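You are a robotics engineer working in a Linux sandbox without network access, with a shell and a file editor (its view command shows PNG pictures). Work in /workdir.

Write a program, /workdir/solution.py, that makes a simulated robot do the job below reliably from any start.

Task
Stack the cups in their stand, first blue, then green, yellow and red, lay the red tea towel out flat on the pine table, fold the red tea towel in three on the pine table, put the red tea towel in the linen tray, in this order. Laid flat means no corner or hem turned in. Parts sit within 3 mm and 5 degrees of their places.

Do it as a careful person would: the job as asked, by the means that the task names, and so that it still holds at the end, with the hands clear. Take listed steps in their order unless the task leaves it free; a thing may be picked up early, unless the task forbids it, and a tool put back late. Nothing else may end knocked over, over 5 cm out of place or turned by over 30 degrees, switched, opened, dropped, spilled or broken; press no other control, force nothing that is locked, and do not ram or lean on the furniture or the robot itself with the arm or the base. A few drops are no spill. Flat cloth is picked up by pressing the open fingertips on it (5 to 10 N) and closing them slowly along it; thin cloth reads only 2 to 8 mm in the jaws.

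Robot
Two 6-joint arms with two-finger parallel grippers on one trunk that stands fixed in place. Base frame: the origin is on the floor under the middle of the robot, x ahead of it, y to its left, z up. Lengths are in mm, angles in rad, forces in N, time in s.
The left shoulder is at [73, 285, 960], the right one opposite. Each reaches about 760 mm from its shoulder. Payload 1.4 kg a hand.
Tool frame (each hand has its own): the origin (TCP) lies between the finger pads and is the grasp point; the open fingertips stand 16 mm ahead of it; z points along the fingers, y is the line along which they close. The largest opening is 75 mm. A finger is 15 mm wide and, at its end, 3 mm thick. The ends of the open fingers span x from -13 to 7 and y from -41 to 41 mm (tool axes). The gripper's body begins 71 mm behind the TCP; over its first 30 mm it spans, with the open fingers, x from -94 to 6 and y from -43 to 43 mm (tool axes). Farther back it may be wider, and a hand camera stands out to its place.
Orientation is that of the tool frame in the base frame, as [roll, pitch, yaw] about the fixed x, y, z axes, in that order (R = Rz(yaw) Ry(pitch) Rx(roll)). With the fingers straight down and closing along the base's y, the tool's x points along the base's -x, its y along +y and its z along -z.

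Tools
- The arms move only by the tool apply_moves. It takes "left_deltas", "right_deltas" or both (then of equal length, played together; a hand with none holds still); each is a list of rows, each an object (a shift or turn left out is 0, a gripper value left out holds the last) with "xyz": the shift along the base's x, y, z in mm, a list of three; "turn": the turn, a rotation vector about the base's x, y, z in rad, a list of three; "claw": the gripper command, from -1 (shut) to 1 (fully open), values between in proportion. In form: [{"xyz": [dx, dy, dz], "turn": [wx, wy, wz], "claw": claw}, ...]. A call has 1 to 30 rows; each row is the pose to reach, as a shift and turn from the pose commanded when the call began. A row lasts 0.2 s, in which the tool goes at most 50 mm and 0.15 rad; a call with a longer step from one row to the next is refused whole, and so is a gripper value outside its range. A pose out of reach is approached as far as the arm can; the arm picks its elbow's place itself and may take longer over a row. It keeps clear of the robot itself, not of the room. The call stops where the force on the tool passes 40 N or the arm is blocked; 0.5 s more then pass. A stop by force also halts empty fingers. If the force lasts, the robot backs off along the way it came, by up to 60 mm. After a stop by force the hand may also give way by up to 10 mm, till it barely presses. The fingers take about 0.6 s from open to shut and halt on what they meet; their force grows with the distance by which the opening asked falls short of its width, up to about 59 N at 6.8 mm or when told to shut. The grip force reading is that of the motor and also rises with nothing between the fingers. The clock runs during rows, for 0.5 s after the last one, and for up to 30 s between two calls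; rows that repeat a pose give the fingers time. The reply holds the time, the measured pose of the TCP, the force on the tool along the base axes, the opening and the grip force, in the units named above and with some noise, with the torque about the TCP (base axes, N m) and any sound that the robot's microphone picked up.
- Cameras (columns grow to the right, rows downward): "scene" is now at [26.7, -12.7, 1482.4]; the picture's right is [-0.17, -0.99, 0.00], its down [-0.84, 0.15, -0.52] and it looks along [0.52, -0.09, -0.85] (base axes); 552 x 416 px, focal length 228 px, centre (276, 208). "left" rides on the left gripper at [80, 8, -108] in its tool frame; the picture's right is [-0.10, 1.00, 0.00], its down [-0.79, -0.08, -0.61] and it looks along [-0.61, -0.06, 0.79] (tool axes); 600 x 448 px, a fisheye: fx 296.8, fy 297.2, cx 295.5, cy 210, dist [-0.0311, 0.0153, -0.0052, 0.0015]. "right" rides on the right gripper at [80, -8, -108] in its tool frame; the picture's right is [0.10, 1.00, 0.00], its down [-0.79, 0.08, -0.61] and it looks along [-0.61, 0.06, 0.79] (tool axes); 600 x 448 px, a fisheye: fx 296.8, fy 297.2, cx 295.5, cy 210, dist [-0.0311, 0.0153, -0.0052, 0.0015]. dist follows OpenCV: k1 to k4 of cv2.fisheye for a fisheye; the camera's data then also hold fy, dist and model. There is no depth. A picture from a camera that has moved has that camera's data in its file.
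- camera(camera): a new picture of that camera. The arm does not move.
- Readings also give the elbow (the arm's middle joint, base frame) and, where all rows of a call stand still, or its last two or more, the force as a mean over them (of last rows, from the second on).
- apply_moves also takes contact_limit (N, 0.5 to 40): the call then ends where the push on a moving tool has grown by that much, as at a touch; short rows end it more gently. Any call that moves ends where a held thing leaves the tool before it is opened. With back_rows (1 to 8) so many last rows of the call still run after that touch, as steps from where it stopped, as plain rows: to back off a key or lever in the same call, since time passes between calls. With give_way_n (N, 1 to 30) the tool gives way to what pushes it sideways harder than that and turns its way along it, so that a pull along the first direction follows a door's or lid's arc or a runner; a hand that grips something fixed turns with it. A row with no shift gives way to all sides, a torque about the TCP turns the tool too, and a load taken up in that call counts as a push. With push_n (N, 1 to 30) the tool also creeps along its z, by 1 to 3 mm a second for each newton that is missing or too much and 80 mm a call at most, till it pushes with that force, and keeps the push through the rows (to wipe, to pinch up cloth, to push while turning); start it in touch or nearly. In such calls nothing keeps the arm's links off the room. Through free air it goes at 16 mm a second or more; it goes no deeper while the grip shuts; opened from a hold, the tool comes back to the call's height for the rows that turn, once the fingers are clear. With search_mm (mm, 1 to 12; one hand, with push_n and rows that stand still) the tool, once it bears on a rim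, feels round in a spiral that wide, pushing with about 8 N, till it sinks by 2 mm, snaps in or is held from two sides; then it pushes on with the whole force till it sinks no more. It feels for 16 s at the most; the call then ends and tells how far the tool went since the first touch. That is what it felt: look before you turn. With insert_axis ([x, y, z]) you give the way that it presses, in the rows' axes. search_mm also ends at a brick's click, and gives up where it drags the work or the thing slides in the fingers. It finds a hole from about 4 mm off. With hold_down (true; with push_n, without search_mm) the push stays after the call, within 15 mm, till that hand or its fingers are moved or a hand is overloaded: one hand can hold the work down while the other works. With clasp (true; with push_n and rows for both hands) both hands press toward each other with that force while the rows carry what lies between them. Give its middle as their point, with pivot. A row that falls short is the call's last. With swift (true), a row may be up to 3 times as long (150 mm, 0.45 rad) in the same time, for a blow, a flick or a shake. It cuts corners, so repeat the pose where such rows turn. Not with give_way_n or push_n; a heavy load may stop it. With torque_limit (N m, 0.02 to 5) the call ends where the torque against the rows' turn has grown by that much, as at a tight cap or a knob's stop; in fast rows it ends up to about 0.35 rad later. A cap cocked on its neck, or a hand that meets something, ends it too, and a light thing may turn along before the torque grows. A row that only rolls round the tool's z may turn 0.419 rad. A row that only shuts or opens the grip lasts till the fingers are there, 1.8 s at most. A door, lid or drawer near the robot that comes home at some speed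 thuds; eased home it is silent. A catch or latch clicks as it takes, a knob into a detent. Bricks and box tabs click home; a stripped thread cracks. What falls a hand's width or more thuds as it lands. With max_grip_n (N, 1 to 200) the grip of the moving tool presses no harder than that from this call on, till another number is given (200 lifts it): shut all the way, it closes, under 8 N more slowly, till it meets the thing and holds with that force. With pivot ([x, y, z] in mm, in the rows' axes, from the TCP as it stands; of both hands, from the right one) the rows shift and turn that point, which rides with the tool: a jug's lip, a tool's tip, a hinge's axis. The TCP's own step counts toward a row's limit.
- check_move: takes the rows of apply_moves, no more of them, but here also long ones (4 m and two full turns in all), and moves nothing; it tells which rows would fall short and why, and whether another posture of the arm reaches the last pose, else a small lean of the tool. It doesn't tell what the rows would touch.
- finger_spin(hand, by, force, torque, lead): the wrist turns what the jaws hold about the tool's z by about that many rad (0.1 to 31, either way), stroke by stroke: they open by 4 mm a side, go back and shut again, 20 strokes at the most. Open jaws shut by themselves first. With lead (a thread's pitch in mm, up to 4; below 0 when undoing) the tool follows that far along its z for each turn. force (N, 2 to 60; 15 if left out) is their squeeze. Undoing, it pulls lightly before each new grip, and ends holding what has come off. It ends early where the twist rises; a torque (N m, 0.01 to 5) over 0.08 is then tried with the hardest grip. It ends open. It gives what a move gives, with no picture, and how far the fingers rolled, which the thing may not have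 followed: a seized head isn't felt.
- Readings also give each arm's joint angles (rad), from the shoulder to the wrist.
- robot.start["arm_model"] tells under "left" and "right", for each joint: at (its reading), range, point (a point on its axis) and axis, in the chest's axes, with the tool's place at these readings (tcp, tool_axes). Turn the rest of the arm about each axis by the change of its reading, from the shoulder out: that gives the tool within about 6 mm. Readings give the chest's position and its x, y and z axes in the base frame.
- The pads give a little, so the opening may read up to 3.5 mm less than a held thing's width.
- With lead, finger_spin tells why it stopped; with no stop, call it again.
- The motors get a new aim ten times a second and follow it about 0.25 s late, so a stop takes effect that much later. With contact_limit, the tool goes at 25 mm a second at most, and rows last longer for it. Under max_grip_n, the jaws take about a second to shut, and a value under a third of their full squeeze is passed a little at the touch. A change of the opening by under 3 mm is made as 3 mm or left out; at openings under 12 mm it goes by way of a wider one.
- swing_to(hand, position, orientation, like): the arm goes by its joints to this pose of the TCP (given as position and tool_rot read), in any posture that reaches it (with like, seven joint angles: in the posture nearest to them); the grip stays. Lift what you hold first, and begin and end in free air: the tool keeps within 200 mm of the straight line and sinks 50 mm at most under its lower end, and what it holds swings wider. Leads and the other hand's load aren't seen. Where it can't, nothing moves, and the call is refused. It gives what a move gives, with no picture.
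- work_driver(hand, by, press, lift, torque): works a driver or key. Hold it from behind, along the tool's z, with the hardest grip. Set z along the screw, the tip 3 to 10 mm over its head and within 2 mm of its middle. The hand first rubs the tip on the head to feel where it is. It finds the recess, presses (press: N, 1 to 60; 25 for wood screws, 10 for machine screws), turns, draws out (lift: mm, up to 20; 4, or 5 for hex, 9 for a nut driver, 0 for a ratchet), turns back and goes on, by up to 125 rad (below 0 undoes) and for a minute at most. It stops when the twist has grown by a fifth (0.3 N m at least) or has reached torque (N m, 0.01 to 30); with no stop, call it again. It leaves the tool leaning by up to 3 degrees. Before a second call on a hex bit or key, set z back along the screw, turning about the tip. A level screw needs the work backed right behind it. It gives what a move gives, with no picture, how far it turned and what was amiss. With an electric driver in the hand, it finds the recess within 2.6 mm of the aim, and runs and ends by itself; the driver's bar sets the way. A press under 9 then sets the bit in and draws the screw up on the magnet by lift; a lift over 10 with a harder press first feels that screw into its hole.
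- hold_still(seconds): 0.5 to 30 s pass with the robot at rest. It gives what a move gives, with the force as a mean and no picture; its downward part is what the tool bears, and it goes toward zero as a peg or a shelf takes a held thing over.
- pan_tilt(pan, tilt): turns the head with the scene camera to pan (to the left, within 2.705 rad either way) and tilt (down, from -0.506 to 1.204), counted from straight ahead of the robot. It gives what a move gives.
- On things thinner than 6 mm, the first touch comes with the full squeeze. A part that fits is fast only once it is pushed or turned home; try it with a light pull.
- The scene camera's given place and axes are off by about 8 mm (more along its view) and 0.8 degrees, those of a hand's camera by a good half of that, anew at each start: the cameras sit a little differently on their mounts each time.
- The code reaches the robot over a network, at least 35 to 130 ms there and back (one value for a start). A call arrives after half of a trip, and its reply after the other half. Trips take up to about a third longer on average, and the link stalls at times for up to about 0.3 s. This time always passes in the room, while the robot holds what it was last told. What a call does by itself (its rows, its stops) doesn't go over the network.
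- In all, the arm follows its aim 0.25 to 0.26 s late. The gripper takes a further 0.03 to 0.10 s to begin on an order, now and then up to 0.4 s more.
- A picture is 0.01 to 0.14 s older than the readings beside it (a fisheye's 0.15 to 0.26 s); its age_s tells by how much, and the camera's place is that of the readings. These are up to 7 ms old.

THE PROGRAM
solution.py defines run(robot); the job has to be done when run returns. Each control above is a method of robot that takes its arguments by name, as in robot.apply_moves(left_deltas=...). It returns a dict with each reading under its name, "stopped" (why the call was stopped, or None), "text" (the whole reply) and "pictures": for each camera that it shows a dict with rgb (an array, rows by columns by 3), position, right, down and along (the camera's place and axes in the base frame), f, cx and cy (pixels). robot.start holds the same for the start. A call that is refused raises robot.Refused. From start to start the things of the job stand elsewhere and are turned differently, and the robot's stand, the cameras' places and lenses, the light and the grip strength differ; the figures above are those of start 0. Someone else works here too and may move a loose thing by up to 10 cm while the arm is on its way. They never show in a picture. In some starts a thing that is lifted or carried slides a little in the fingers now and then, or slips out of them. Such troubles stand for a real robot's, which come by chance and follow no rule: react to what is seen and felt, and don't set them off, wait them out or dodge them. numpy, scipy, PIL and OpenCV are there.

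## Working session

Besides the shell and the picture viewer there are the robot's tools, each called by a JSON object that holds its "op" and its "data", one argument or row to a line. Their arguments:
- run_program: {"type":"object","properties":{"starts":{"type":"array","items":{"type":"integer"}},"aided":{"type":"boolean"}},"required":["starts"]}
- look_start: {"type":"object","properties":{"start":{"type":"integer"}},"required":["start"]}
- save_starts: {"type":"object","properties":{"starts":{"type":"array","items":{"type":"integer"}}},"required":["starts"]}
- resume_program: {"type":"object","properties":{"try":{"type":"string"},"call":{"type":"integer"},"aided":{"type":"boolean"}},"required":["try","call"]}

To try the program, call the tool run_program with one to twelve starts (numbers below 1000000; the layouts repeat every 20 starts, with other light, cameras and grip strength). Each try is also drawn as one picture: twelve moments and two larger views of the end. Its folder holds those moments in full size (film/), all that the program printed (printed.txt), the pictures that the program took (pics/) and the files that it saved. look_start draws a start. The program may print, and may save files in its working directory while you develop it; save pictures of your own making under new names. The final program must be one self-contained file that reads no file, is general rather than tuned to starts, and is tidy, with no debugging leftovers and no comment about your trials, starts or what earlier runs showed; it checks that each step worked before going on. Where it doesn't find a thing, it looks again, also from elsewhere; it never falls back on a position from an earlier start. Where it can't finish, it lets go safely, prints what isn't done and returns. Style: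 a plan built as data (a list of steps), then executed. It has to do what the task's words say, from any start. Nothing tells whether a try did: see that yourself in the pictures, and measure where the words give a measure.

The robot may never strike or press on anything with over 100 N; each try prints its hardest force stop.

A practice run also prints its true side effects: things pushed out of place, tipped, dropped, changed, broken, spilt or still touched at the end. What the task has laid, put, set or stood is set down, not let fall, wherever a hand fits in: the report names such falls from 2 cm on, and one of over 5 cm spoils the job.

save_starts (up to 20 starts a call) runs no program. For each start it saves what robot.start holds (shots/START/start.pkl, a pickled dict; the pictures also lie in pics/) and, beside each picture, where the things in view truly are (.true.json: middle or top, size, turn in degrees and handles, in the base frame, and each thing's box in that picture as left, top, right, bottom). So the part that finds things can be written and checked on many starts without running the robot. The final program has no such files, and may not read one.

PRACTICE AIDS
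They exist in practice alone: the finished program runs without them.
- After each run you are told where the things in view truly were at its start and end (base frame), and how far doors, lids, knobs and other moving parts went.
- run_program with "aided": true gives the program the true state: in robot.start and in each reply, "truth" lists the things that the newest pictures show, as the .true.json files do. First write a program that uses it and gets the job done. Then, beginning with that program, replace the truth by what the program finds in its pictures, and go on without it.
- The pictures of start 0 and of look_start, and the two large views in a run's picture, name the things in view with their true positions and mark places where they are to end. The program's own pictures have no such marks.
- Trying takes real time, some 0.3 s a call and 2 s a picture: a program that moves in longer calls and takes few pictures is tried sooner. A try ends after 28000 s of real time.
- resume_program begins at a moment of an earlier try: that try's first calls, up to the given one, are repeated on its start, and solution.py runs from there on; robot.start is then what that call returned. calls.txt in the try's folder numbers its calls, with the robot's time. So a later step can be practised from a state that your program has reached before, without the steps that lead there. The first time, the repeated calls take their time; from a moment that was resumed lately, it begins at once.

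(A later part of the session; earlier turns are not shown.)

```bash
cd /workdir; cat src/i_pinching.py src/j_outline.py
```

```text
# ---------------------------------------------------------------- handling cloth

OTHER = {"left": "right", "right": "left"}
SIDE = {"left": 1, "right": -1}
FINGER_END = np.array([2.0, 0.0, 16.0])
TOUCH_Z = TABLE_Z + 6
JOINT_STIFFNESS = 1000 * np.array([80.0, 80.0, 80.0, 10.0, 10.0, 10.0])
HELD_OPENING, WIPE_OPENING, EASY_ELBOW = 0.8, 14.0, 1.1
POSTURES = sorted((0.8 * toe ** 2 + lean ** 2, toe, lean)
                  for toe, lean in product(deg(np.arange(-96, 97, 6)), deg(np.arange(-24, 118, 3))))
PINCH_POSTURES = [(cost, toe, lean) for cost, toe, lean in POSTURES if abs(toe) < deg(55) and lean < deg(64)]


class Spot(NamedTuple):
    """A place for the fingertips. They close across the heading yaw; tilt swings them ahead of the robot."""
    point: np.ndarray
    yaw: float = 0.0
    tilt: float = 0.0

    def at(self, height):
        return self._replace(point=at_height(self.point, TOUCH_Z + height))

    def by(self, shift):
        return self._replace(point=self.point + shift)


def abreast(middle, span, yaw=0.0, toe=0.0, turn=0.0):
    """Spots for both hands side by side, facing yaw; each hand toes in, and both turn, by the angles given."""
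    across = heading(yaw + np.pi / 2)
    return {hand: Spot(middle + SIDE[hand] * span / 2 * across, yaw + turn - SIDE[hand] * toe) for hand in HANDS}


def elbow_room(hand, spots):
    """The way to the other hand, and how far this one may reach out along it."""
    if OTHER[hand] not in spots:
        return UP, np.inf
    gap = level(spots[OTHER[hand]].point - spots[hand].point)
    own, other = (hand_points(50.0) @ tool(spots[name].yaw).T @ unit(gap) for name in (hand, OTHER[hand]))
    return unit(gap), (length(gap) + own.max() + other.min()) / 2 - 9


class Pincher:
    """Takes hold of cloth and moves it."""

    def __init__(self, worker):
        self.worker, self.rig, self.arms = worker, worker.rig, worker.arms
        self.spots, self.holders = {}, set()
        self.heights = None

    def mind_room(self):
        self.heights = self.worker.room.heights({"towel"}, 8.0)
        self.heights[self.heights <= BOARD_TOP] = TABLE_Z - 8

    def posture(self, hand, spots, postures=POSTURES, margin=0.07):
        """Joint angles that put the fingertips on the hand's spot: as upright and as true to its heading
        as the room, the other hand and an easy bend of the elbow allow. None if there are none."""
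        point, yaw, tilt = spots[hand]
        way, room = elbow_room(hand, spots)
        points, least, best = np.vstack([hand_points(50.0), FINGER_END]), np.inf, None
        for cost, toe, lean in postures:
            if cost > least:
                break
            axes = rot([0, -tilt, 0]) @ tool(yaw + toe, lean)
            pose = point - axes @ FINGER_END + 5 * abs(np.sin(lean)) * UP, axes
            q = self.arms[hand].solve(pose)
            cost += 4 * max(EASY_ELBOW - q[2], 0) ** 2
            if (cost < least and joint_margin(q) > margin and ((carried(pose, points) - point) @ way).max() < room
                    and self.worker.fits(hand, pose, self.heights, points, 2.0, margin)):
                least, best = cost, q
        return best

    def can_pinch(self, hand, spots):
        return self.posture(hand, {**self.spots, **spots}, PINCH_POSTURES) is not None

    def on_floor(self, spot):
        return spot.at(self.worker.room.floor(spot.point) - TABLE_Z)

    def fingertips(self, hand):
        return carried(self.arms[hand].pose, FINGER_END)

    def joints(self, hand):
        """Joint angles for the hand's spot, or for one a little above it."""
        for rise in (0, 10, 20, 45):
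            q = self.posture(hand, {**self.spots, hand: self.spots[hand].by(rise * UP)})
            if q is not None:
                return q
        raise Slip("the %s hand cannot reach %s" % (hand, np.round(self.spots[hand].point)))

    def glide(self, *stages, step=22.0, opening=None, free=True):
        """Takes the fingertips along straight lines through the stages, each a spot for every hand."""
        tracks, before = {hand: [self.arms[hand].goal] for hand in stages[0]}, dict(self.spots)
        try:
            for stage in stages:
                parts = int(max(length(spot.point - self.spots[hand].point) for hand, spot in stage.items()) / 45) + 1
                first = dict(self.spots)
                for share in np.linspace(0, 1, parts + 1)[1:]:
                    self.spots.update({hand: Spot(*(a + share * (b - a) for a, b in zip(first[hand], spot)))
                                       for hand, spot in stage.items()})
                    goals = {hand: self.joints(hand) for hand in stage}
                    rows = max(max(length(forward(hand, q)[0] - forward(hand, tracks[hand][-1])[0]) / step,
                                   np.abs(q - tracks[hand][-1]).max() / (0.006 * step)) for hand, q in goals.items())
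                    for hand, q in goals.items():
                        tracks[hand] += list(np.linspace(tracks[hand][-1], q, max(round(rows), 1) + 1)[1:])
        except Slip:
            self.spots = before
            raise
        claws = None if opening is None else {hand: [claw_for(opening)] for hand in tracks}
        done = self.rig.follow({hand: track[1:] for hand, track in tracks.items()}, claws, free)
        if not done:
            self.spots.update({hand: self.spots[hand]._replace(point=self.fingertips(hand)) for hand in tracks})
        return done

    def carry(self, *stages, step=20.0):
        """A glide during which the cloth has to stay in the fingers."""
        for _ in range(3):
            done = self.glide(*stages, step=step, free=False)
            if self.holding(self.holders) != self.holders:
                break
            if done:
                return
            hand = min(stages[0])
            stages = stages[np.argmin([length(stage[hand].point - self.spots[hand].point) for stage in stages]):]
        raise Slip("the towel slipped")

    def moved(self, hands, shift):
        return {hand: self.spots[hand].by(shift) for hand in hands}

    def hover(self, spots):
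        """Brings the open hands to where their fingers point at the spots from a little way off."""
        self.spots.update({hand: spot.by(10 * UP) for hand, spot in spots.items()})
        poses = {hand: self.arms[hand].pose_at(self.joints(hand)) for hand in spots}
        poses = {hand: shifted(pose, 10 * UP - 85 * pose[1][:, 2]) for hand, pose in poses.items()}
        self.spots.update({hand: spots[hand]._replace(point=carried(pose, FINGER_END)) for hand, pose in poses.items()})
        self.rig.follow({hand: self.worker.route(hand, pose) for hand, pose in poses.items()}, {hand: [1.0] for hand in spots})

    def bear(self, hand, force, shifts):
        """Joint aims that take the goal through the shifts and press the fingertips down without
        letting them slide."""
        arm = self.arms[hand]
        track = [arm.solve(shifted(arm.pose_at(arm.goal), shift)) for shift in shifts]
        arm.goal = track[-1]
        give = jacobian(hand, arm.goal)[:3].T @ -UP / JOINT_STIFFNESS
        return [aim + part * give for aim, part in zip(arm.aims(track)[0], np.broadcast_to(force, len(track)))]

    def press(self, hands, force):
        """Presses the fingertips down on their spots, going deeper till the table is felt."""
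        for hand in hands:
            self.arms[hand].goal = self.joints(hand)
        done = self.rig.send({hand: self.bear(hand, force * np.linspace(0, 1, 4), np.zeros((4, 3))) for hand in hands})
        for _ in range(3):
            hands = [hand for hand in hands if self.arms[hand].force[2] < 0.55 * force]
            if not done or not hands:
                break
            done = self.rig.send({hand: self.bear(hand, force, [-3.5 * UP]) for hand in hands})
        return done

    def stroke(self, shifts, force, *openings):
        """Moves the pressing fingertips along the cloth, a row for each opening."""
        shares = np.linspace(0, 1, len(openings) + 1)[1:, None]
        self.spots.update({hand: self.spots[hand].by(shift) for hand, shift in shifts.items()})
        return self.rig.send({hand: self.bear(hand, force, shares * shift) for hand, shift in shifts.items()},
                             {hand: [claw_for(opening) for opening in openings] for hand in shifts})

    def work_fingers(self, hands, *openings):
        return self.rig.call([{hand: (self.arms[hand].aim, claw_for(opening)) for hand in hands} for opening in openings], {})

    def pinch(self, spots, opening, force, feeds=None):
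        """Presses the fingertips on the cloth, shuts them and lifts them a little. While it shuts,
        a hand moves along its feed, so that one finger leaves the cloth under it where it is."""
        self.glide({hand: spot.by(55 * UP) for hand, spot in spots.items()}, opening=opening)
        pressed = self.glide({hand: spot.by(8 * UP) for hand, spot in spots.items()}, step=13.0, free=False)
        self.spots.update(spots)
        pressed = self.press(spots, force if pressed else force / 2)
        trace("pressed", *[err(self.rig, hand) for hand in spots])
        if not (pressed and feeds and self.stroke({hand: feeds[hand] * opening / 2 for hand in spots}, force, 0.0, 0.0)):
            self.work_fingers(spots, 0.0)
        trace("pinched", *[err(self.rig, hand) for hand in spots])
        for _ in range(2):
            if self.glide({hand: self.spots[hand].at(30) for hand in spots}, step=12.0, free=False):
                break
        self.holders |= self.holding(spots)
        for hand in spots: trace("PINCH", hand, opening, force, bool(feeds), "roll %.0f lean %.0f elbow %.2f" % (np.degrees(self.arms[hand].q[5]), np.degrees(np.arccos(-self.arms[hand].pose[1][2, 2])), self.arms[hand].q[2]), self.arms[hand].opening)

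    def holding(self, hands):
        return {hand for hand in hands if self.arms[hand].opening > HELD_OPENING}

    def rise(self, hands):
        self.holders -= set(hands)
        with suppress(Slip):
            self.glide(self.moved(hands, 25 * UP), self.moved(hands, 90 * UP), step=18.0, free=False)

    def let_go(self, hands, opening=40.0):
        self.work_fingers(hands, opening / 2, opening)
        self.rise(hands)

    def smooth_out(self, ways, opening, force):
        """Lets go with the fingertips on the table, so that the outer finger draws the pleat out."""
        self.spots.update({hand: self.on_floor(self.spots[hand]) for hand in ways})
        self.press(ways, force)
        trace("smooth", *[err(self.rig, hand) for hand in ways])
        openings = np.linspace(0, opening, 5)
        if not self.stroke({hand: way * opening / 2 for hand, way in ways.items()}, force, *openings[1:]):
            self.work_fingers(ways, opening)
        trace("smoothed", *[err(self.rig, hand) for hand in ways])
        self.rise(ways)

    def wipe(self, hand, spot, shift, force):
        """Draws the cloth over the table with the shut fingertips."""
        spot = self.on_floor(spot)
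        if not (self.can_pinch(hand, {hand: spot}) and self.can_pinch(hand, {hand: spot.by(shift)})):
            raise Slip("the %s hand has no room to wipe" % hand)
        self.glide({hand: spot.by(45 * UP)}, opening=WIPE_OPENING)
        self.glide({hand: spot.by(8 * UP)}, step=13.0, free=False)
        self.spots[hand] = spot
        if self.press([hand], force):
            trace("wipe", err(self.rig, hand))
            self.stroke({hand: shift}, force, *[WIPE_OPENING] * int(length(shift) / 8 + 2))
        trace("wiped", shift, err(self.rig, hand))
        self.rise([hand])

    def shake(self):
        """Shakes the hanging cloth out."""
        self.rig.call([{hand: (shifted(self.arms[hand].aim, -drop * UP), None) for hand in self.holders}
                       for drop in (120, 120, 0, 0) * 4], {"swift": True})

    def park(self, hands=HANDS):
        self.spots = {hand: spot for hand, spot in self.spots.items() if hand not in hands}
        self.worker.park(hands)

    def span(self):
        return length(self.spots["left"].point - self.spots["right"].point)

    def stretch(self, most):
        """Parts the hands till the cloth between them pulls; returns how far apart they then are."""
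        while True:
            across = unit(self.spots["left"].point - self.spots["right"].point)
            apart = length(self.fingertips("left") - self.fingertips("right"))
            trace("stretch", self.span(), apart, self.arms["left"].opening, self.arms["right"].opening)
            if self.span() - apart > 14 or self.span() > most:
                return apart
            self.carry({hand: self.spots[hand].by(13 * SIDE[hand] * across) for hand in HANDS}, step=14.0)


# ---------------------------------------------------------------- the towel as it lies

TOWEL_HALF = np.array([225.0, 150.0])
CLOTH_Z, PLAN_STEP, BORDER_STEP, CORNER_ROUNDING = TABLE_Z + 2, 2.0, 3.0, 5.0


class Flaw(NamedTuple):
    """A place on a rectangle's rim, the nearest point of the towel's border, and the gap between them."""
    place: np.ndarray
    border: np.ndarray
    gap: float


def disc(radius):
    size = 2 * int(round(radius / PLAN_STEP)) + 1
    return cv2.getStructuringElement(cv2.MORPH_ELLIPSE, (size, size))


class Outline:
    """The towel from above, as one picture shows it. size is the share of its full area that it covers."""

    def __init__(self, view, area, hidden=()):
        self.grid = area.grid(PLAN_STEP)
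        seen = view.look(clear_of(view, hidden), self.grid) > 0.99
        red = blur(view.look(redness(view).astype(np.float32), self.grid), 0.7) * seen
        red = red > np.clip(0.27 * np.percentile(red, 99), 0.09, 0.22)
        solid = cv2.morphologyEx(red.astype(np.uint8), cv2.MORPH_OPEN, disc(2))
        self.mask = largest(cv2.morphologyEx(solid, cv2.MORPH_CLOSE, disc(12)))
        self.size = self.mask.sum() * PLAN_STEP ** 2 / (4 * TOWEL_HALF.prod())
        self.points = self.grid[self.mask]
        self.border = self.trace_border() if self.size > 0.004 else None

    def trace_border(self):
        cells = max(cv2.findContours(self.mask.astype(np.uint8), cv2.RETR_EXTERNAL, cv2.CHAIN_APPROX_NONE)[0], key=len)[:, 0]
        points = ndimage.gaussian_filter1d(self.grid[cells[:, 1], cells[:, 0]], 1.0, 0, mode="wrap")
        way = np.r_[0, np.cumsum(length(np.diff(points, axis=0)))]
        return np.array([np.interp(np.arange(0, way[-1], BORDER_STEP), way, values) for values in points.T]).T

    def extreme(self, way, near=None, reach=50.0):
        """The point of the border that lies farthest along a way, of those near a point; or None."""
        border = self.border if near is None else self.border[length(level(self.border - near)) < reach]
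        if not len(border):
            return None
        depth = border @ way
        return border[depth > depth.max() - 1.5].mean(0)

    def around(self, point, radius=60.0):
        return self.points[length(level(self.points - point)) < radius]

    def angle(self, tip, radius=60.0):
        """The angle that the cloth fills round a point of the border."""
        return 2 * len(self.around(tip, radius)) * (PLAN_STEP / radius) ** 2

    def inmost(self):
        """Points of the towel, those deepest within its outline first."""
        depth = ndimage.distance_transform_edt(self.mask)[::6, ::6]
        return self.grid[::6, ::6][depth > 0][np.argsort(-depth[depth > 0])]

    def rectangle(self):
        """The smallest rectangle round the towel, its x along the side that points ahead."""
        centre, sides, angle = cv2.minAreaRect(self.border[:, :2].astype(np.float32))
        quarters = int(round(angle / 90))
        return Slab(np.array(centre), deg(angle - 90 * quarters), np.roll(sides, quarters) / 2 + PLAN_STEP / 2, CLOTH_Z)

    def shortfall(self, half):
        """How far the border is from a rectangle of the given size, where it is so most."""
        fitted = self.rectangle()
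        rim = Slab(fitted.centre, fitted.yaw, half, CLOTH_Z)
        gaps = cdist(rim.world(rim.rim(4.0, 0.0)[0]), self.border)
        return float(max(gaps.min(1).max(), gaps.min(0).max()))

    def fitted(self, half):
        """The rectangle of about the given size that most of the border follows."""
        def slab(x):
            return Slab(x[:2], x[2] / 200, half - x[3], CLOTH_Z)

        rough = self.rectangle()
        return slab(least_squares(lambda x: np.r_[slab(x).outside(self.border), 3 * (x[3] - 3)],
                                  np.r_[rough.centre, 200 * rough.yaw, 3.0], loss="cauchy", f_scale=2.0, max_nfev=25).x)

    def flaw(self, half):
        """Where the border stays farthest from that rectangle, whose corners a picture shows rounded."""
        fitted = self.fitted(half)
        rim = fitted.rim(4.0, 0.0)[0]
        gaps = cdist(fitted.world(rim), self.border)
        excess = gaps.min(1) - np.maximum(CORNER_ROUNDING - length(fitted.half - np.abs(rim)) / 2, 0)
        worst = excess.argmax()
        return Flaw(fitted.world(rim[worst]), self.border[gaps[worst].argmin()], float(max(excess[worst], gaps.min(0).max())))
```

```bash
cd /workdir; cat dev/harness.py dev/e14.py dev/e15.py dev/sumt.py dev/edit.py dev/load.py
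```

```text
import pickle as _pk, os as _os, copy as _copy, sys as _sys, traceback as _tb
np.set_printoptions(precision=2,suppress=True,linewidth=200)
SPY=[None]
def _plain(x):
    if isinstance(x,(Body,Slab)): return (type(x).__name__,{k:_plain(v) for k,v in x.__dict__.items()})
    if isinstance(x,dict): return {k:_plain(v) for k,v in x.items()}
    return _copy.deepcopy(x)
def _unplain(x):
    if isinstance(x,tuple) and len(x)==2 and isinstance(x[0],str) and x[0] in('Body','Slab','Cup'): return globals()[x[0]](**x[1])
    if isinstance(x,dict): return {k:_unplain(v) for k,v in x.items()}
    return x
class Spy:
    """dev only: records every call, and the worker's state after it"""
    def __init__(s,robot):
        s._r=robot; s.start=robot.start; s.Refused=robot.Refused; s.log=open('log.pk2','wb'); _pk.dump((0,'start',{},robot.start),s.log); s.limit=1e9; s.n=0; s.truth=robot.start.get('truth'); s.w=None; s.states={}; s.extra={}
        SPY[0]=s; s.file=open('trace.txt','w'); s.clock=0
    def snap(s):
        w=s.w
        if w is None or w.room is None: return
        s.states[s.n]=dict(cal=_plain(w.rig.calibration.__dict__),arms={h:_plain({k:v for k,v in a.__dict__.items() if k!='calibration'}) for h,a in w.arms.items()},
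            room=_plain({k:v for k,v in w.room.__dict__.items() if k not in('grid','heap')}),heap=tuple(i.astype(np.int16) for i in np.nonzero(w.room.heap))+(w.room.heap[w.room.heap>0].astype(np.uint8),),extra=_plain(s.extra))
    def __getattr__(s,name):
        f=getattr(s._r,name)
        def call(**kw):
            s.snap(); s.n+=1
            
            if s.clock>s.limit: raise KeyboardInterrupt
            r=f(**kw); _pk.dump((s.n,name,kw,r),s.log); s.clock=r.get('clock',s.clock)
            if r.get('truth') and r.get('pictures'): s.truth=r['truth']
            if r.get('stopped'): trace('[stopped]',r['stopped'][:150])
            return r
        return call
    def save(s):
        s.snap(); s.log.close(); _pk.dump(s.states,open('states.pkl','wb')); s.file.close()
        if s.w and s.w.room: _pk.dump((s.w.rig.calibration.__dict__,s.w.room.table.__dict__),open('cal2.pkl','wb'))
def begin(robot,run=None,call=None):
    spy=Spy(robot)
    if run: spy.start=_pk.load(open('/workdir/runs/013_start12/log.pkl','rb'))[0][2] if 'left_position' not in robot.start else robot.start
    w=spy.w=Worker(spy)
    if run:
        st=_pk.load(open('/workdir/runs/%s/states.pkl'%run,'rb'))[call]; spy.n=call; spy.extra=_unplain(st['extra'])
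        w.rig.calibration.__dict__.update(st['cal'])
        for h in HANDS: w.arms[h].__dict__.update(st['arms'][h])
        room=_unplain(st['room']); w.room=Room(room['table']); w.room.__dict__.update(room); w.room.heap[st['heap'][:2]]=st['heap'][2]
    return spy,w
def guarded(spy,f):
    try: f()
    except Failure as e: print('FAIL',e); trace('FAIL',e)
    except KeyboardInterrupt: print('TIME LIMIT'); trace('FAIL','time limit')
    except Exception: print(_tb.format_exc()[-1500:])
    finally:
        import resource; trace('END','MB',resource.getrusage(resource.RUSAGE_SELF).ru_maxrss//1024,'cpu',resource.getrusage(resource.RUSAGE_SELF).ru_utime); spy.save()
def T(name): return [t for t in SPY[0].truth or [] if name in t['name']]
def err(rig,h):
    a=rig.arms[h]; p,R=a.pose; g,G=a.pose_at(a.goal)
    return 'pos %s err %s rot %s F %s open %.1f'%(p.round(1),(p-g).round(1),np.degrees(turn_of(R@G.T)).round(1),a.force,a.opening)
def _dots(im,px,col,s=1,o=(0,0),r=1):
    for u in (np.asarray(px).reshape(-1,2)-o+.5)*s-.5:
        if np.all(np.abs(u)<5000): cv2.circle(im,tuple(np.round(u*8).astype(int)),int(r*8),col,-1,cv2.LINE_AA,3)
def _b(b): return '%s y%.0f t%.1f m%.2f'%(b.position.round(1),np.degrees(b.yaw),np.degrees(b.tilt),b.match)
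def trace(tag,*a):
    n=SPY[0].n if SPY[0] else 0
    views=[x for x in a if isinstance(x,View)]
    print(n,'%.0fs'%SPY[0].clock,tag,*[_b(x) if isinstance(x,Body) else (str(x.round(1)).replace('\n','') if isinstance(x,np.ndarray) else round(x,2) if isinstance(x,float) else x) for x in a if not isinstance(x,View)],file=SPY[0].file,flush=True)
    if views and tag in('see','both'):
        v=views[0]; im=cv2.resize(v.rgb[...,::-1],None,fx=2,fy=2,interpolation=cv2.INTER_CUBIC); B=[x for x in a if isinstance(x,Body)]
        _dots(im,outline(v,B[1].world(CUP_BODY),40)[1],(255,255,255),2); _dots(im,v.project(B[1].world(HANDLE_LINE)),(255,0,255),2); _dots(im,v.project(B[1].world(CUP_MOUTH[::3])),(255,255,0),2)
        if tag=='both': _dots(im,v.project(B[3].world(wire_points(np.arange(151,0,-10.)))),(255,0,255),2); _dots(im,v.project(B[3].world(STAND_DISC[:48:2])),(255,0,0),2)
        cv2.imwrite('t%03d_%s.jpg'%(n,tag),im[:600,200:1000])
START=int((_os.getcwd().split('start')[-1]).split('_')[0]) if 'start' in _os.getcwd() else int(_os.environ.get('V',0))
FAKE='fake' in _sys.argv[0]
def truth_text():
    t=T('towel') if SPY[0] else None
    if not t: return ''
    t=t[0]; c=np.array(t['own_corners'],float)
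    return 'TRUE %.2f top %d %s sides %s'%(t['lies_open'],t['top_z'],str(c.round().astype(int).tolist()).replace(' ',''),length(c-np.roll(c,-1,0)).round().astype(int))
def run(robot):
    spy,w=begin(robot); spy.limit=1500
    def f():
        plan=make_plan(w); undone=execute(plan); print('undone',undone)
        if len(undone)>3 and w.room and w.room.stand and w.room.tray: print('undone',execute(plan[5:]))
    guarded(spy,f)
CASES={139:('032_start139',119,'yellow',2),131:('032_start131',112,'yellow',1),138:('032_start138',62,'blue',1),103:('031_start103',133,'green',2)}
def run(robot):
    run_,call,colour,gap=CASES[START]
    spy,w=begin(robot,run_,call)
    def f():
        s=Stacker(w,None); cup=upright(w.room.cups[colour]); arm=s.arm
        grip=(cup.local(arm.pose[0])*[1,0,1],HANDLE_GRIP[1]); s.held=colour,grip,HANDLE_WIDTHS
        if GRIPN: w.rig.call([{'right':(arm.aim,-1.0)}]*2,{'max_grip_n':GRIPN})
        print('opening',arm.opening,'cup',cup.position.round(),np.degrees(cup.yaw).round())
        w.rig.move('right',shifted(arm.pose,30*UP),step=10.0)
        try:
            w.travel('right',pose_on(w.room.seat(gap,HOVER+10),grip),without={colour},load=load_of(grip))
            v=w.rig.look('right'); held=s.see_held(v); print('held',held.match,grip_of(held,v.tool)[0],np.degrees(turn_of(grip_of(held,v.tool)[1]@grip[1].T)))
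            return
        except Slip as e: print(e,arm.pose[0].round())
        w.rig.robot.hold_still(seconds=2); w.park(); w.rig.look('scene')
        print([(t['centre'],t['tilt']) for t in T('stacking')])
    guarded(spy,f)
import sys,glob,re
for d in sorted(glob.glob('/workdir/runs/%s_*'%sys.argv[1])):
    out=[]
    try: L=open(d+'/trace.txt').read().splitlines()
    except: continue
    for l in L:
        p=l.split()
        if len(p)<3: continue
        if p[2]=='SURVEY':
            m=re.search(r'TRUE (\S+)',l); out.append('[%s:%s]'%(p[0],m.group(1)[-3:] if m else p[3]))
        elif p[2]=='PINCH': out.append(p[3][0].upper()+('%.0f'%float(p[-1]) if float(p[-1])>0.8 else 'x'))
        elif p[2]=='HANG': out.append('H%.0f'%float(p[3]))
        elif p[2]=='end': out.append('e%.0f'%float(l.split(']')[2].split()[0]))
        elif p[2]=='DIAGONAL': out.append('D%.0f'%float(p[3]))
        elif p[2] in('SLIP','FAIL'): out.append('<%s %s>'%(p[0],' '.join(p[3:])[:40]))
        elif p[2]=='[stopped]' and 'force' in l: out.append('!F%s'%p[0])
        elif p[2]=='DO': out.append('{%s}'%p[3])
    print(d.split('start')[-1],' '.join(out))
def sub(path, old, new):
    path='/workdir/'+path; s=open(path).read(); assert s.count(old)==1, (path, s.count(old), old[:70]); open(path,'w').write(s.replace(old,new))
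def between(path, start, end, new):
    path='/workdir/'+path; s=open(path).read(); assert s.count(start)==1,(path,start,s.count(start)); a=s.index(start); b=s.index(end,a+1) if end else len(s); open(path,'w').write(s[:a]+new+s[b:])
import glob,sys
sys.path.insert(0,'/workdir/dev')
for _f in sorted(glob.glob('/workdir/src/*.py')): exec(compile(open(_f).read(),_f,'exec'))
import pickle,json,time
from mont import mont
np.set_printoptions(precision=2,suppress=True,linewidth=200)
def read_pose(r,h): return np.array(r[h+'_position'],float),Rotation.from_euler('xyz',r[h+'_tool_rot']).as_matrix()
def dots(im,px,col=(255,255,0),s=1,o=(0,0),r=1):
    for u in (np.asarray(px).reshape(-1,2)-o+.5)*s-.5:
        if np.all(np.abs(u)<5000): cv2.circle(im,tuple(np.round(u*8).astype(int)),int(r*8),col,-1,cv2.LINE_AA,3)
def crop(v,c,w,s):
    x,y=np.clip(np.round(c),0,[599,447]).astype(int); im=cv2.copyMakeBorder(v.rgb[...,::-1],w,w+60,w,w+60,0)[y:y+2*w,x:x+2*w]
    return cv2.resize(im,None,fx=s,fy=s,interpolation=cv2.INTER_CUBIC),(x-w,y-w)
TR=[]; LOUD=[False]
def trace(*a):
    TR.append(a)
    if LOUD[0]: print(*[('%s y%.0f t%.1f m%.2f'%(x.position.round(1),np.degrees(x.yaw),np.degrees(x.tilt),x.match) if isinstance(x,Body) else x) for x in a if not isinstance(x,View)])
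def read_log(run):
    import os
    if os.path.exists('/workdir/runs/%s/log.pkl'%run): return pickle.load(open('/workdir/runs/%s/log.pkl'%run,'rb'))
    f=open('/workdir/runs/%s/log.pk2'%run,'rb'); log=[]
    while True:
        try: e=pickle.load(f)
        except Exception: return log
        if e[0]>len(log): log=log+[None]*(e[0]-len(log))
        log.append(e[1:])
def load_views(run,upto=None):
    """all pictures of a logged run as uncalibrated Views (with .truth, .idx)"""
    log=read_log(run); V=[]; arms=None
    for i,e in enumerate(log):
        if e is None: continue
        n,kw,r=e
        if arms is None: cal=Calibration(); arms={h:Arm(h,r,cal) for h in HANDS}
        if 'left_position' in r:
            for h in HANDS:
                a=arms[h]
                for row in kw.get(h+'_deltas',[]): a.drag(inverse(h,a.aim[0]+row['xyz'],rot(row['turn'])@a.aim[1])[0],JOINT_FRICTION[0])
                if kw.get(h+'_deltas'): a.aim=(a.aim[0]+row['xyz'],rot(row['turn'])@a.aim[1])
                a.read(r)
                if n=='swing_to' and kw['hand']==h: a.aim=a.reading
            last=r
        for name,p in r.get('pictures',{}).items():
            if upto is not None and i not in upto: continue
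            v=View(name,p,arms.get(name))
            v.truth=r.get('truth'); v.idx=i; v.last=last; V.append(v)
    return log,V
def truth_of(V,name):
    for v in V:
        t=[t for t in v.truth or [] if name in t['name']]
        if t: return t
def cal_views(run,upto=None):
    log,V=load_views(run,upto); cal=Calibration(); c,t=pickle.load(open('/workdir/runs/%s/cal2.pkl'%run,'rb')); cal.__dict__.update(c)
    for v in V: cal.finish(v)
    return log,{v.idx:v for v in V},cal,Slab(**t)
```

```bash
cd /workdir; cat dev/offs.py dev/budget2.py; python3 dev/offs.py 031 032 039 2>&1 | tail -50
```

```text
import sys; sys.path.insert(0,'/workdir/dev')
from load import *
A=[]
for pat in sys.argv[1:]:
  for d in sorted(glob.glob('/workdir/runs/%s*'%pat)):
    run=d.split('/')[-1]; log=read_log(run)
    T=[e[2]['truth'] for e in log if e and e[2].get('truth') and e[2].get('pictures') and sum('stacking' in t['name'] or 'stand' in t['name'] for t in e[2]['truth'])==5]
    if not T: continue
    T=T[-1]; s=[t for t in T if 'stand' in t['name']][0]; C=sorted([t for t in T if 'stacking' in t['name']],key=lambda t:t['centre'][2])
    if not A: print(s,C[0])
    if C[-1]['centre'][2]<880: continue
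    o=[(rot_z(-deg(c['yaw']))@(np.array(c['centre'])-s['centre']))[:2]-[10,0] for c in C]; A.append(o)
    print(run,' '.join('(%+.1f %+.1f)'%tuple(x) for x in o),[c['tilt'] for c in C],[round((c['yaw']-s['yaw']+45)%90-45) for c in C],'MAX %.1f'%length(np.array(o)).max())
A=np.array(A); print(A.mean(0),A.std(0))
import sys; sys.path.insert(0,'/workdir/dev')
from load import *
import re
vec=lambda l:[np.array(x.split(),float) for x in re.findall(r'\[([-\d. ]+)\]',l)]
rows=[]
for pat in sys.argv[1:]:
  for d in sorted(glob.glob('/workdir/runs/%s*'%pat)):
    run=d.split('/')[-1]; L=open(d+'/trace.txt').read().splitlines(); log=read_log(run); col=None
    for l in L:
        p=l.split()
        if len(p)<3: continue
        if p[2]=='ADVANCE': col='bgyr'.index(p[3][0])
        if p[2]=='both':
            T=log[int(p[0])][2].get('truth') or []; s=[t for t in T if 'stand' in t['name']]; C=[t for t in T if 'stacking' in t['name'] and t['centre'][2]>900]
            if not s or not C: continue
            v=vec(l); yaw=deg(float(re.findall(r'y(-?\d+)',l)[-1])); c=C[0]; e=lambda x:(rot_z(-yaw)@level(x))[:2]
            if length(e(v[3]-s[0]['centre']))>16: continue
            rows.append((run,col,*e(v[0]-(np.array(c['centre'])-10*heading(deg(c['yaw'])))),*e(v[3]-s[0]['centre'])))
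runs=sorted({r[0] for r in rows}); H=np.full((len(runs),4,4),np.nan)
for i,run in enumerate(runs):
    for c in range(4):
        x=[r[2:] for r in rows if r[0]==run and r[1]==c]
        if x: H[i,c]=np.mean(x,0)
H=H[~np.isnan(H).any((1,2))]
for k,n in enumerate(['held x','held y','wire x','wire y']):
    X=H[:,:,k]; print(n,'mean per colour',X.mean(0),'between starts',X.mean(1).std().round(2),'within',(X-X.mean(0)-X.mean(1,keepdims=True)+X.mean()).std(0)*1.15)
for k in (0,1):
    X=H[:,:,k]-H[:,:,2+k]; print('diff',k,X.mean(0),'between starts',X.mean(1).std().round(2),'within',(X-X.mean(0)-X.mean(1,keepdims=True)+X.mean()).std(0)*1.15)
{'name': 'wire cup stand', 'centre': [657.0, -487.0, 815.0], 'size': [80.0, 80.0, 151.0], 'yaw': 39.0, 'tilt': 0, 'foot_top_z': [740.0, 891.0]} {'name': 'stacking cup', 'centre': [650.0, -481.0, 769.0], 'size': [74.0, 54.0, 46.0], 'yaw': 137.0, 'tilt': 0, 'foot_top_z': [746.0, 792.0]}
031_start100 (-0.8 +0.4) (-1.4 -0.4) (-2.0 -1.2) (-1.2 -1.8) [0, 0, 0, 0] [8, -1, -1, -1] MAX 2.3
031_start104 (+0.4 -1.0) (-1.6 -1.4) (-0.6 -1.4) (-2.8 -0.8) [0, 0, 0, 0] [-3, -3, -2, -2] MAX 2.9
031_start105 (-1.1 +0.2) (-2.9 +1.1) (-2.0 +0.7) (-2.0 +0.5) [0, 0, 0, 0] [-1, -1, -1, 0] MAX 3.1
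031_start106 (-0.6 +0.5) (-1.5 +0.7) (-2.0 -0.7) (-3.3 -0.2) [0, 0, 0, 0] [-11, -1, -1, -1] MAX 3.3
031_start111 (-0.9 -0.3) (-2.0 -0.7) (-2.0 -0.6) (-2.0 +0.4) [0, 0, 0, 0] [9, -1, -2, -2] MAX 2.1
031_start113 (-0.2 -0.2) (-2.4 +0.1) (-2.4 -0.0) (-2.4 +0.1) [0, 0, 0, 0] [1, 0, 1, 0] MAX 2.4
031_start116 (+1.4 -0.6) (-0.0 -0.3) (-0.2 -1.5) (-1.6 -1.3) [0, 0, 0, 0] [-1, -1, -2, -2] MAX 2.1
031_start119 (-0.2 +0.3) (-0.5 -0.4) (+0.0 -1.9) (-0.6 -1.4) [0, 0, 0, 0] [-1, -2, -1, 4] MAX 1.9
032_start121 (-1.0 -0.9) (-2.0 -0.8) (-2.0 -0.7) (-2.9 +0.0) [0, 0, 0, 0] [0, 0, -1, 2] MAX 2.9
032_start127 (-0.5 -0.1) (-0.2 +0.9) (-1.1 +1.2) (-2.1 +1.4) [0, 0, 0, 0] [0, 0, 0, 1] MAX 2.5
032_start128 (+1.0 -0.0) (+2.0 +1.0) (+2.0 +1.0) (+3.0 +0.0) [0, 0, 0, 0] [0, 0, 0, 0] MAX 3.0
032_start129 (-1.5 +0.1) (-1.6 +1.3) (-0.4 +2.0) (-0.6 +1.1) [0, 0, 0, 0] [11, 3, 3, 3] MAX 2.1
032_start130 (-0.6 +0.2) (-2.2 +0.9) (-2.8 +0.3) (-3.3 -0.5) [0, 0, 0, 0] [-1, 1, -1, -1] MAX 3.4
032_start132 (-1.5 -0.6) (-3.0 -1.5) (-3.7 -1.0) (-4.2 +0.3) [0, 0, 0, 0] [0, -3, -1, 7] MAX 4.2
032_start134 (-1.1 +0.6) (-1.5 +1.0) (-1.5 +1.0) (-1.8 -0.1) [0, 0, 0, 0] [9, 0, 0, 1] MAX 1.8
032_start135 (-1.2 -1.3) (-1.9 -0.3) (-2.8 -0.7) (-3.6 -0.0) [0, 0, 0, 0] [-4, -7, 0, 0] MAX 3.6
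032_start137 (-0.6 +0.7) (-1.5 -0.4) (-2.3 -1.2) (-3.6 +0.3) [0, 0, 0, 0] [4, -2, -1, -1] MAX 3.6
032_start138 (-1.5 -0.5) (-2.4 -0.6) (-2.4 -0.6) (-4.6 -0.3) [0, 0, 0, 0] [1, -1, -1, -1] MAX 4.6
039_start140 (-1.5 +0.4) (-2.0 -1.0) (-2.8 -0.4) (-3.6 +0.1) [0, 0, 0, 0] [3, -2, -2, -1] MAX 3.6
039_start141 (-0.1 -1.0) (-0.1 -1.0) (-1.9 +0.2) (-2.9 +0.1) [0, 0, 0, 0] [1, 1, 1, 2] MAX 2.9
039_start142 (-1.5 +0.1) (+1.4 -0.5) (-0.8 -0.6) (+6.8 +0.4) [6, 6, 12, 12] [3, 1, -1, -1] MAX 6.8
039_start143 (+1.1 +0.8) (-0.8 +1.0) (-1.9 +0.2) (-2.8 +0.8) [0, 0, 0, 0] [0, 0, 0, 4] MAX 2.9
039_start144 (-1.0 +0.5) (-0.0 +0.2) (+2.0 +0.0) (+5.0 -0.8) [5, 5, 5, 27] [2, 4, 0, 8] MAX 5.0
039_start145 (-1.1 +0.1) (-2.0 +0.5) (-2.4 -0.4) (-3.7 -0.8) [0, 0, 0, 0] [0, 0, 0, 0] MAX 3.8
039_start147 (-0.2 +0.7) (-0.7 +1.8) (-1.6 +2.0) (-0.7 +1.8) [0, 0, 0, 0] [-2, -1, 0, -1] MAX 2.6
039_start148 (-0.8 -0.9) (-1.5 -1.0) (-3.4 -1.3) (-3.3 -0.5) [0, 0, 0, 0] [7, 0, -1, -8] MAX 3.7
039_start150 (+0.3 -0.3) (-1.9 -0.2) (-0.9 +1.5) (-2.8 +0.3) [0, 0, 0, 0] [0, 0, 0, 0] MAX 2.8
039_start151 (-0.9 -0.1) (-0.5 -0.1) (-0.2 -1.4) (-1.6 -1.3) [0, 0, 0, 0] [9, -3, -1, 3] MAX 2.0
[[-0.57 -0.08]
 [-1.24 -0.01]
 [-1.51 -0.19]
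 [-1.76 -0.08]] [[0.8  0.58]
 [1.16 0.88]
 [1.36 1.06]
 [2.58 0.82]]
```

```bash
cd /workdir; python3 dev/sumt.py 039; ls runs/039_start141 | head -60
```

```text
140 <32 the yellow cup is not where it was> <58 the fingers missed the yellow cup> [206:.22] {crown} L3 [218:.23] R2 [228:.25] L2 D470 [247:.39] e337 {crown} L3 [259:.26] R9 [269:.17] L4 D350 [286:.25] R5 D401 [303:.38] e109 {crown} L2 [315:.34] R4 [325:.21] L2 D374 [343:.31] R2 D440 [361:.49] e339 {crown} L2 [373:.38] R3 [383:.22] L3 D467 [402:.42] e338 {crown} L3 [414:.27] R2 [424:.25] L3 D462 [443:.48] e265 {crown} L2 [455:.29] R3 [465:.16] L4 D346 [482:.18] R3 D354 [499:.20] L2 D418 [516:.49] e339 {crown} L2 [528:.34] Rx R2 [549:.30] L2 D384 [567:.30] R4 D488 [587:.44] e218 {crown} L2 [599:.40] R2 [609:.28] L2 D463 [628:.39] e273 {toward} L2 R3 H211 [647:.44] e257 {away} L3 R2 <658 time limit>
141 [173:.19] {crown} L7 [185:.21] R2 [195:.16] L3 D306 [212:.26] R2 D457 [231:.58] e280 {toward} L2 R3 H223 [249:.63] e276 {away} L2 R2 H225 [269:.00] [270:.00] L2 R2 [296:.37] [297:.37] L5 [315:.36]
142 <44 the blue cup is not where it was> <131 the green cup is not seen on its seat> <205 the red cup does not go into the stand> [253:.19] {crown} L4 [265:.25] R2 [275:.28] L2 D485 [295:.46] e270 {crown} L3 [307:.30] R3 [317:.23] L4 D407 [334:.34] e247 {toward} L2 R2 H226 [354:.63] e278 {away} L2 R2 H216 [373:.96] e279 {mend} [382:.96] e282 {toward} L2 R2 H226 [401:.53] e277 {away} L3 R2 H222 [421:.97] e276 {toward} L3 R2 H225 [440:.53] e279 {away} L2 R3 H221 [460:.96] {mend} [469:.97] {mend} [478:.98] {mend} [487:.99] [488:.99] L2 R2 [514:.39] [515:.39] L4 [532:.37]
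143 <32 the yellow cup is not where it was> <133 the yellow cup is not where it was> <160 the yellow cup is not where it was> <187 the yellow cup is not where it was> <214 the yellow cup is not where it was> [292:.21] {crown} L5 [304:.20] R3 [314:.20] L3 D440 [332:.28] {crown} L2 [344:.28] R2 [354:.36] L2 D436 [372:.47] e234 {toward} L2 R2 H231 [393:.66] e279 {away} L2 R2 H215 [412:.98] e280 {mend} [421:.98] e278 {mend} [430:.99] e276 {mend} [439:.99] e278 {mend} <439 the right hand has no room to pinch> [440:.99] e277 {toward} L2 R2 H227 [459:.58] e265 {away} L2 R2 H220 [479:.00] [480:.00] L2 R2 [506:.38] [507:.38] L4 [524:.33]
144 [200:.20] {crown} L4 [212:.24] R2 [222:.37] L3 D490 [242:.28] {crown} L2 [254:.17] R2 [264:.22] L2 D384 [282:.38] R2 D465 [301:.59] e328 {crown} L2 [313:.34] R2 [323:.20] L2 D364 [340:.23] R2 D438 [358:.53] e222 {crown} L2 [370:.41] R2 [380:.28] L2 D492 [400:.45] e238 {toward} L2 R2 H208 [419:.46] e200 {crown} L2 [431:.19] R2 [441:.27] L3 D443 [459:.42] e206 {crown} L2 [471:.36] R2 [481:.27] L3 D392 [499:.19] R3 D363 [516:.17] L3 D346 <530 no two opposite corners were found> [537:.13] {crown} L8 [549:.29] R3 [559:.22] L2 D376 [577:.33] R3 D491 [597:.52] e249 {toward} L3 R2 H209 [616:.59] e251 {away} L3 R2 H188 [635:.94] e272 {mend} <650 time limit>
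145 [157:.24] {crown} L3 [169:.21] R5 [179:.11] L3 <186 the right hand cannot reach [579. -63. 9> [192:.19] {crown} L3 [204:.21] Rx R2 [223:.39] L2 D492 [243:.46] e246 {toward} L2 R2 H236 [263:.65] e283 {away} L2 R2 H219 [282:.00] [283:.00] L2 R2 [309:.37] [310:.37] L4 [327:.37]
146 [84:.23] L4 [118:.17] L7 [152:.19] L8 [186:.15] L3 [220:.16] L6 [254:.16] L9 [288:.16] L7 [322:.17] L4 [356:.17] L5 [390:.17] L6 [424:.17] L5 [457:.14] {crown} L8 [469:.18] R2 [479:.18] L3 D296 [496:.23] R5 D387 [514:.17] L4 D361 <528 no two opposite corners were found> [535:.16] {crown} L6 [547:.19] R2 [557:.26] L2 D443 [575:.40] e320 {crown} L3 [587:.25] R2 [597:.31] L2 D499 [617:.53] e254 {toward} L3 R3 H205 [636:.62] e284 {away} L2 R2 H204 [655:.97] e284 {mend} <664 the left hand has no room to wipe> [668:.95] e273 {toward} L2 R2 H230 [692:.54] e234 {away} L2 R2 H186 [712:.90] e280 {mend} [728:.92] e281 {toward} L2 R2 H228 <743 time limit>
147 <37 the fingers missed the blue cup> [191:.18] {crown} L4 [203:.26] R2 [213:.25] L2 D495 [233:.39] e338 {crown} L2 [245:.30] R2 [255:.23] L8 D493 [275:.47] e249 {toward} L2 R6 H206 [294:.68] e282 {away} L2 R3 H212 [313:.99] [314:.99] L2 R2 [340:.37] [341:.37] L4 [359:.34]
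148 <32 the blue cup is not where it was> <57 the blue cup is not where it was> <80 the blue cup is not where it was> <128 the blue cup does not go into the stand> <216 the green cup is not where it was> [328:.19] {crown} L3 [340:.24] R4 [350:.17] L3 D330 [367:.17] R2 D392 [385:.21] L3 D392 <400 no two opposite corners were found> [407:.14] {crown} L4 [419:.28] R4 [429:.22] Lx L2 D444 [463:.42] e245 {toward} L2 R2 H211 [482:.50] e218 {crown} Lx L3 [504:.16] R6 [514:.12] <514 the left hand has no room to pinch> [521:.15] {crown} L7 [533:.21] R2 [543:.09] L3 <551 the right hand cannot reach [ 630. -111.> [557:.18] {crown} L8 [571:.38] R3 [581:.20] L3 D383 [599:.25] Rx R2 D435 [626:.58] e223 {toward} L2 R3 H178 [645:.60] e251 {away} L3 R2 H204 [665:.95] e277 {mend} [674:.98] e278 {mend} <676 the left hand has no room to wipe> [680:.98] e279 {toward} L2 R3 H220 [699:.57] e275 {away} L3 R2 H212 <711 time limit>
149 <174 the yellow cup is not where it was> <201 the yellow cup is not where it was> <228 the yellow cup is not where it was> <295 the stand is not where it was> <331 the stand is not where it was> <367 the stand is not where it was> <404 the stand is not where it was> <440 the red cup has slipped in the fingers> <476 the right hand was stopped on its way> <544 the red cup is not where it was> <582 the red cup is not where it was> <627 the stand is not where it was> [652:.21] {crown} L8 [664:.20] R2 [674:.26] L2 D460 [693:.47] e281 {toward} L3 R2 H227 [712:.56] e285 {away} L6 R9 H228 [732:.98] e287 {mend} [741:.00] [742:.00] L2 R2 [768:.44] [769:.44] {crown} L3 [781:.25] R3 [791:.14] L2 D314 [810:.22] R3 D382 [828:.20] L4 D460 <845 time limit>
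150 <45 the blue cup is not where it was> <68 the blue cup is not where it was> <115 the blue cup does not go into the stand> [251:.18] {crown} L3 [263:.27] R2 [273:.28] L4 D460 [292:.47] e253 {toward} L3 R3 H206 [311:.68] e285 {away} L2 R2 H216 [330:.99] e284 {mend} [346:.97] e276 {mend} [355:.98] e285 {mend} [364:.98] e285 {mend} [375:.98] [376:.98] L2 Rx R3 [414:.36] [415:.36] L4 [432:.31] [433:.31] {crown} L2 [445:.42] R3 [455:.25] L3 D461 [474:.51] e271 {toward} L2 R3 H207 [492:.67] e282 {away} L3 R3 H217 [511:.89] e250 {toward} L2 R3 H190 [530:.45] e212 {crown} L2 [542:.19] R4 [552:.20] L2 D465 [571:.37] e338 {crown} L2 [583:.40] Rx R2 [602:.23] L7 D355 [619:.19] R2 D359 [636:.28] L4 D337 <650 no two opposite corners were found> [657:.15] {crown} L6 [669:.25] R3 [679:.24] L5 D358 [696:.18] R3 <704 time limit>
151 <144 the red cup is not where it was> [192:.21] {crown} L4 [204:.22] R2 [215:.21] L2 D488 [235:.46] e339 {crown} L2 [247:.26] R4 [257:.18] L2 D432 [275:.46] e256 {toward} L2 R2 H235 [296:.43] e245 {away} <299 the towel is not where it was> [303:.43] e243 {away} L2 R2 H217 [324:.87] e262 {crown} L2 [336:.27] R2 [346:.27] L2 D464 [365:.48] e274 {toward} L2 R2 H221 [385:.56] e273 {away} L2 R2 H215 [405:.99] [406:.99] L2 R2 [431:.35] [432:.35] {crown} L3 [444:.26] R3 [454:.27] L2 D467 [473:.49] e260 {toward} L2 R4 H186 [491:.61] e280 {away} L2 R2 H213 [511:.96] e282 {toward} L2 R2 H213 [529:.44] e272 {away} L2 R3 H195 [548:.95] e280 {mend} [557:.97] e292 {mend} [566:.94] e252 {mend} [582:.93] e251 {mend} [598:.90] e246 {toward} L2 Rx Rx R2 H148 [639:.28] {crown} L2 [651:.36] R2 [661:.21] L2 D331 <674 time limit>
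cal2.pkl
calls.txt
film
film.png
log.pk2
pics
printed.txt
solution.py
states.pkl
t032_see.jpg
t040_see.jpg
t044_see.jpg
t046_see.jpg
t053_both.jpg
t055_both.jpg
t065_see.jpg
t070_see.jpg
t078_see.jpg
t082_see.jpg
t084_see.jpg
t091_both.jpg
t100_see.jpg
t105_see.jpg
t112_see.jpg
t116_see.jpg
t118_see.jpg
t125_both.jpg
t133_see.jpg
t138_see.jpg
t140_see.jpg
t147_see.jpg
t151_see.jpg
t153_see.jpg
t158_both.jpg
t160_both.jpg
t162_both.jpg
t171_see.jpg
trace.txt
```

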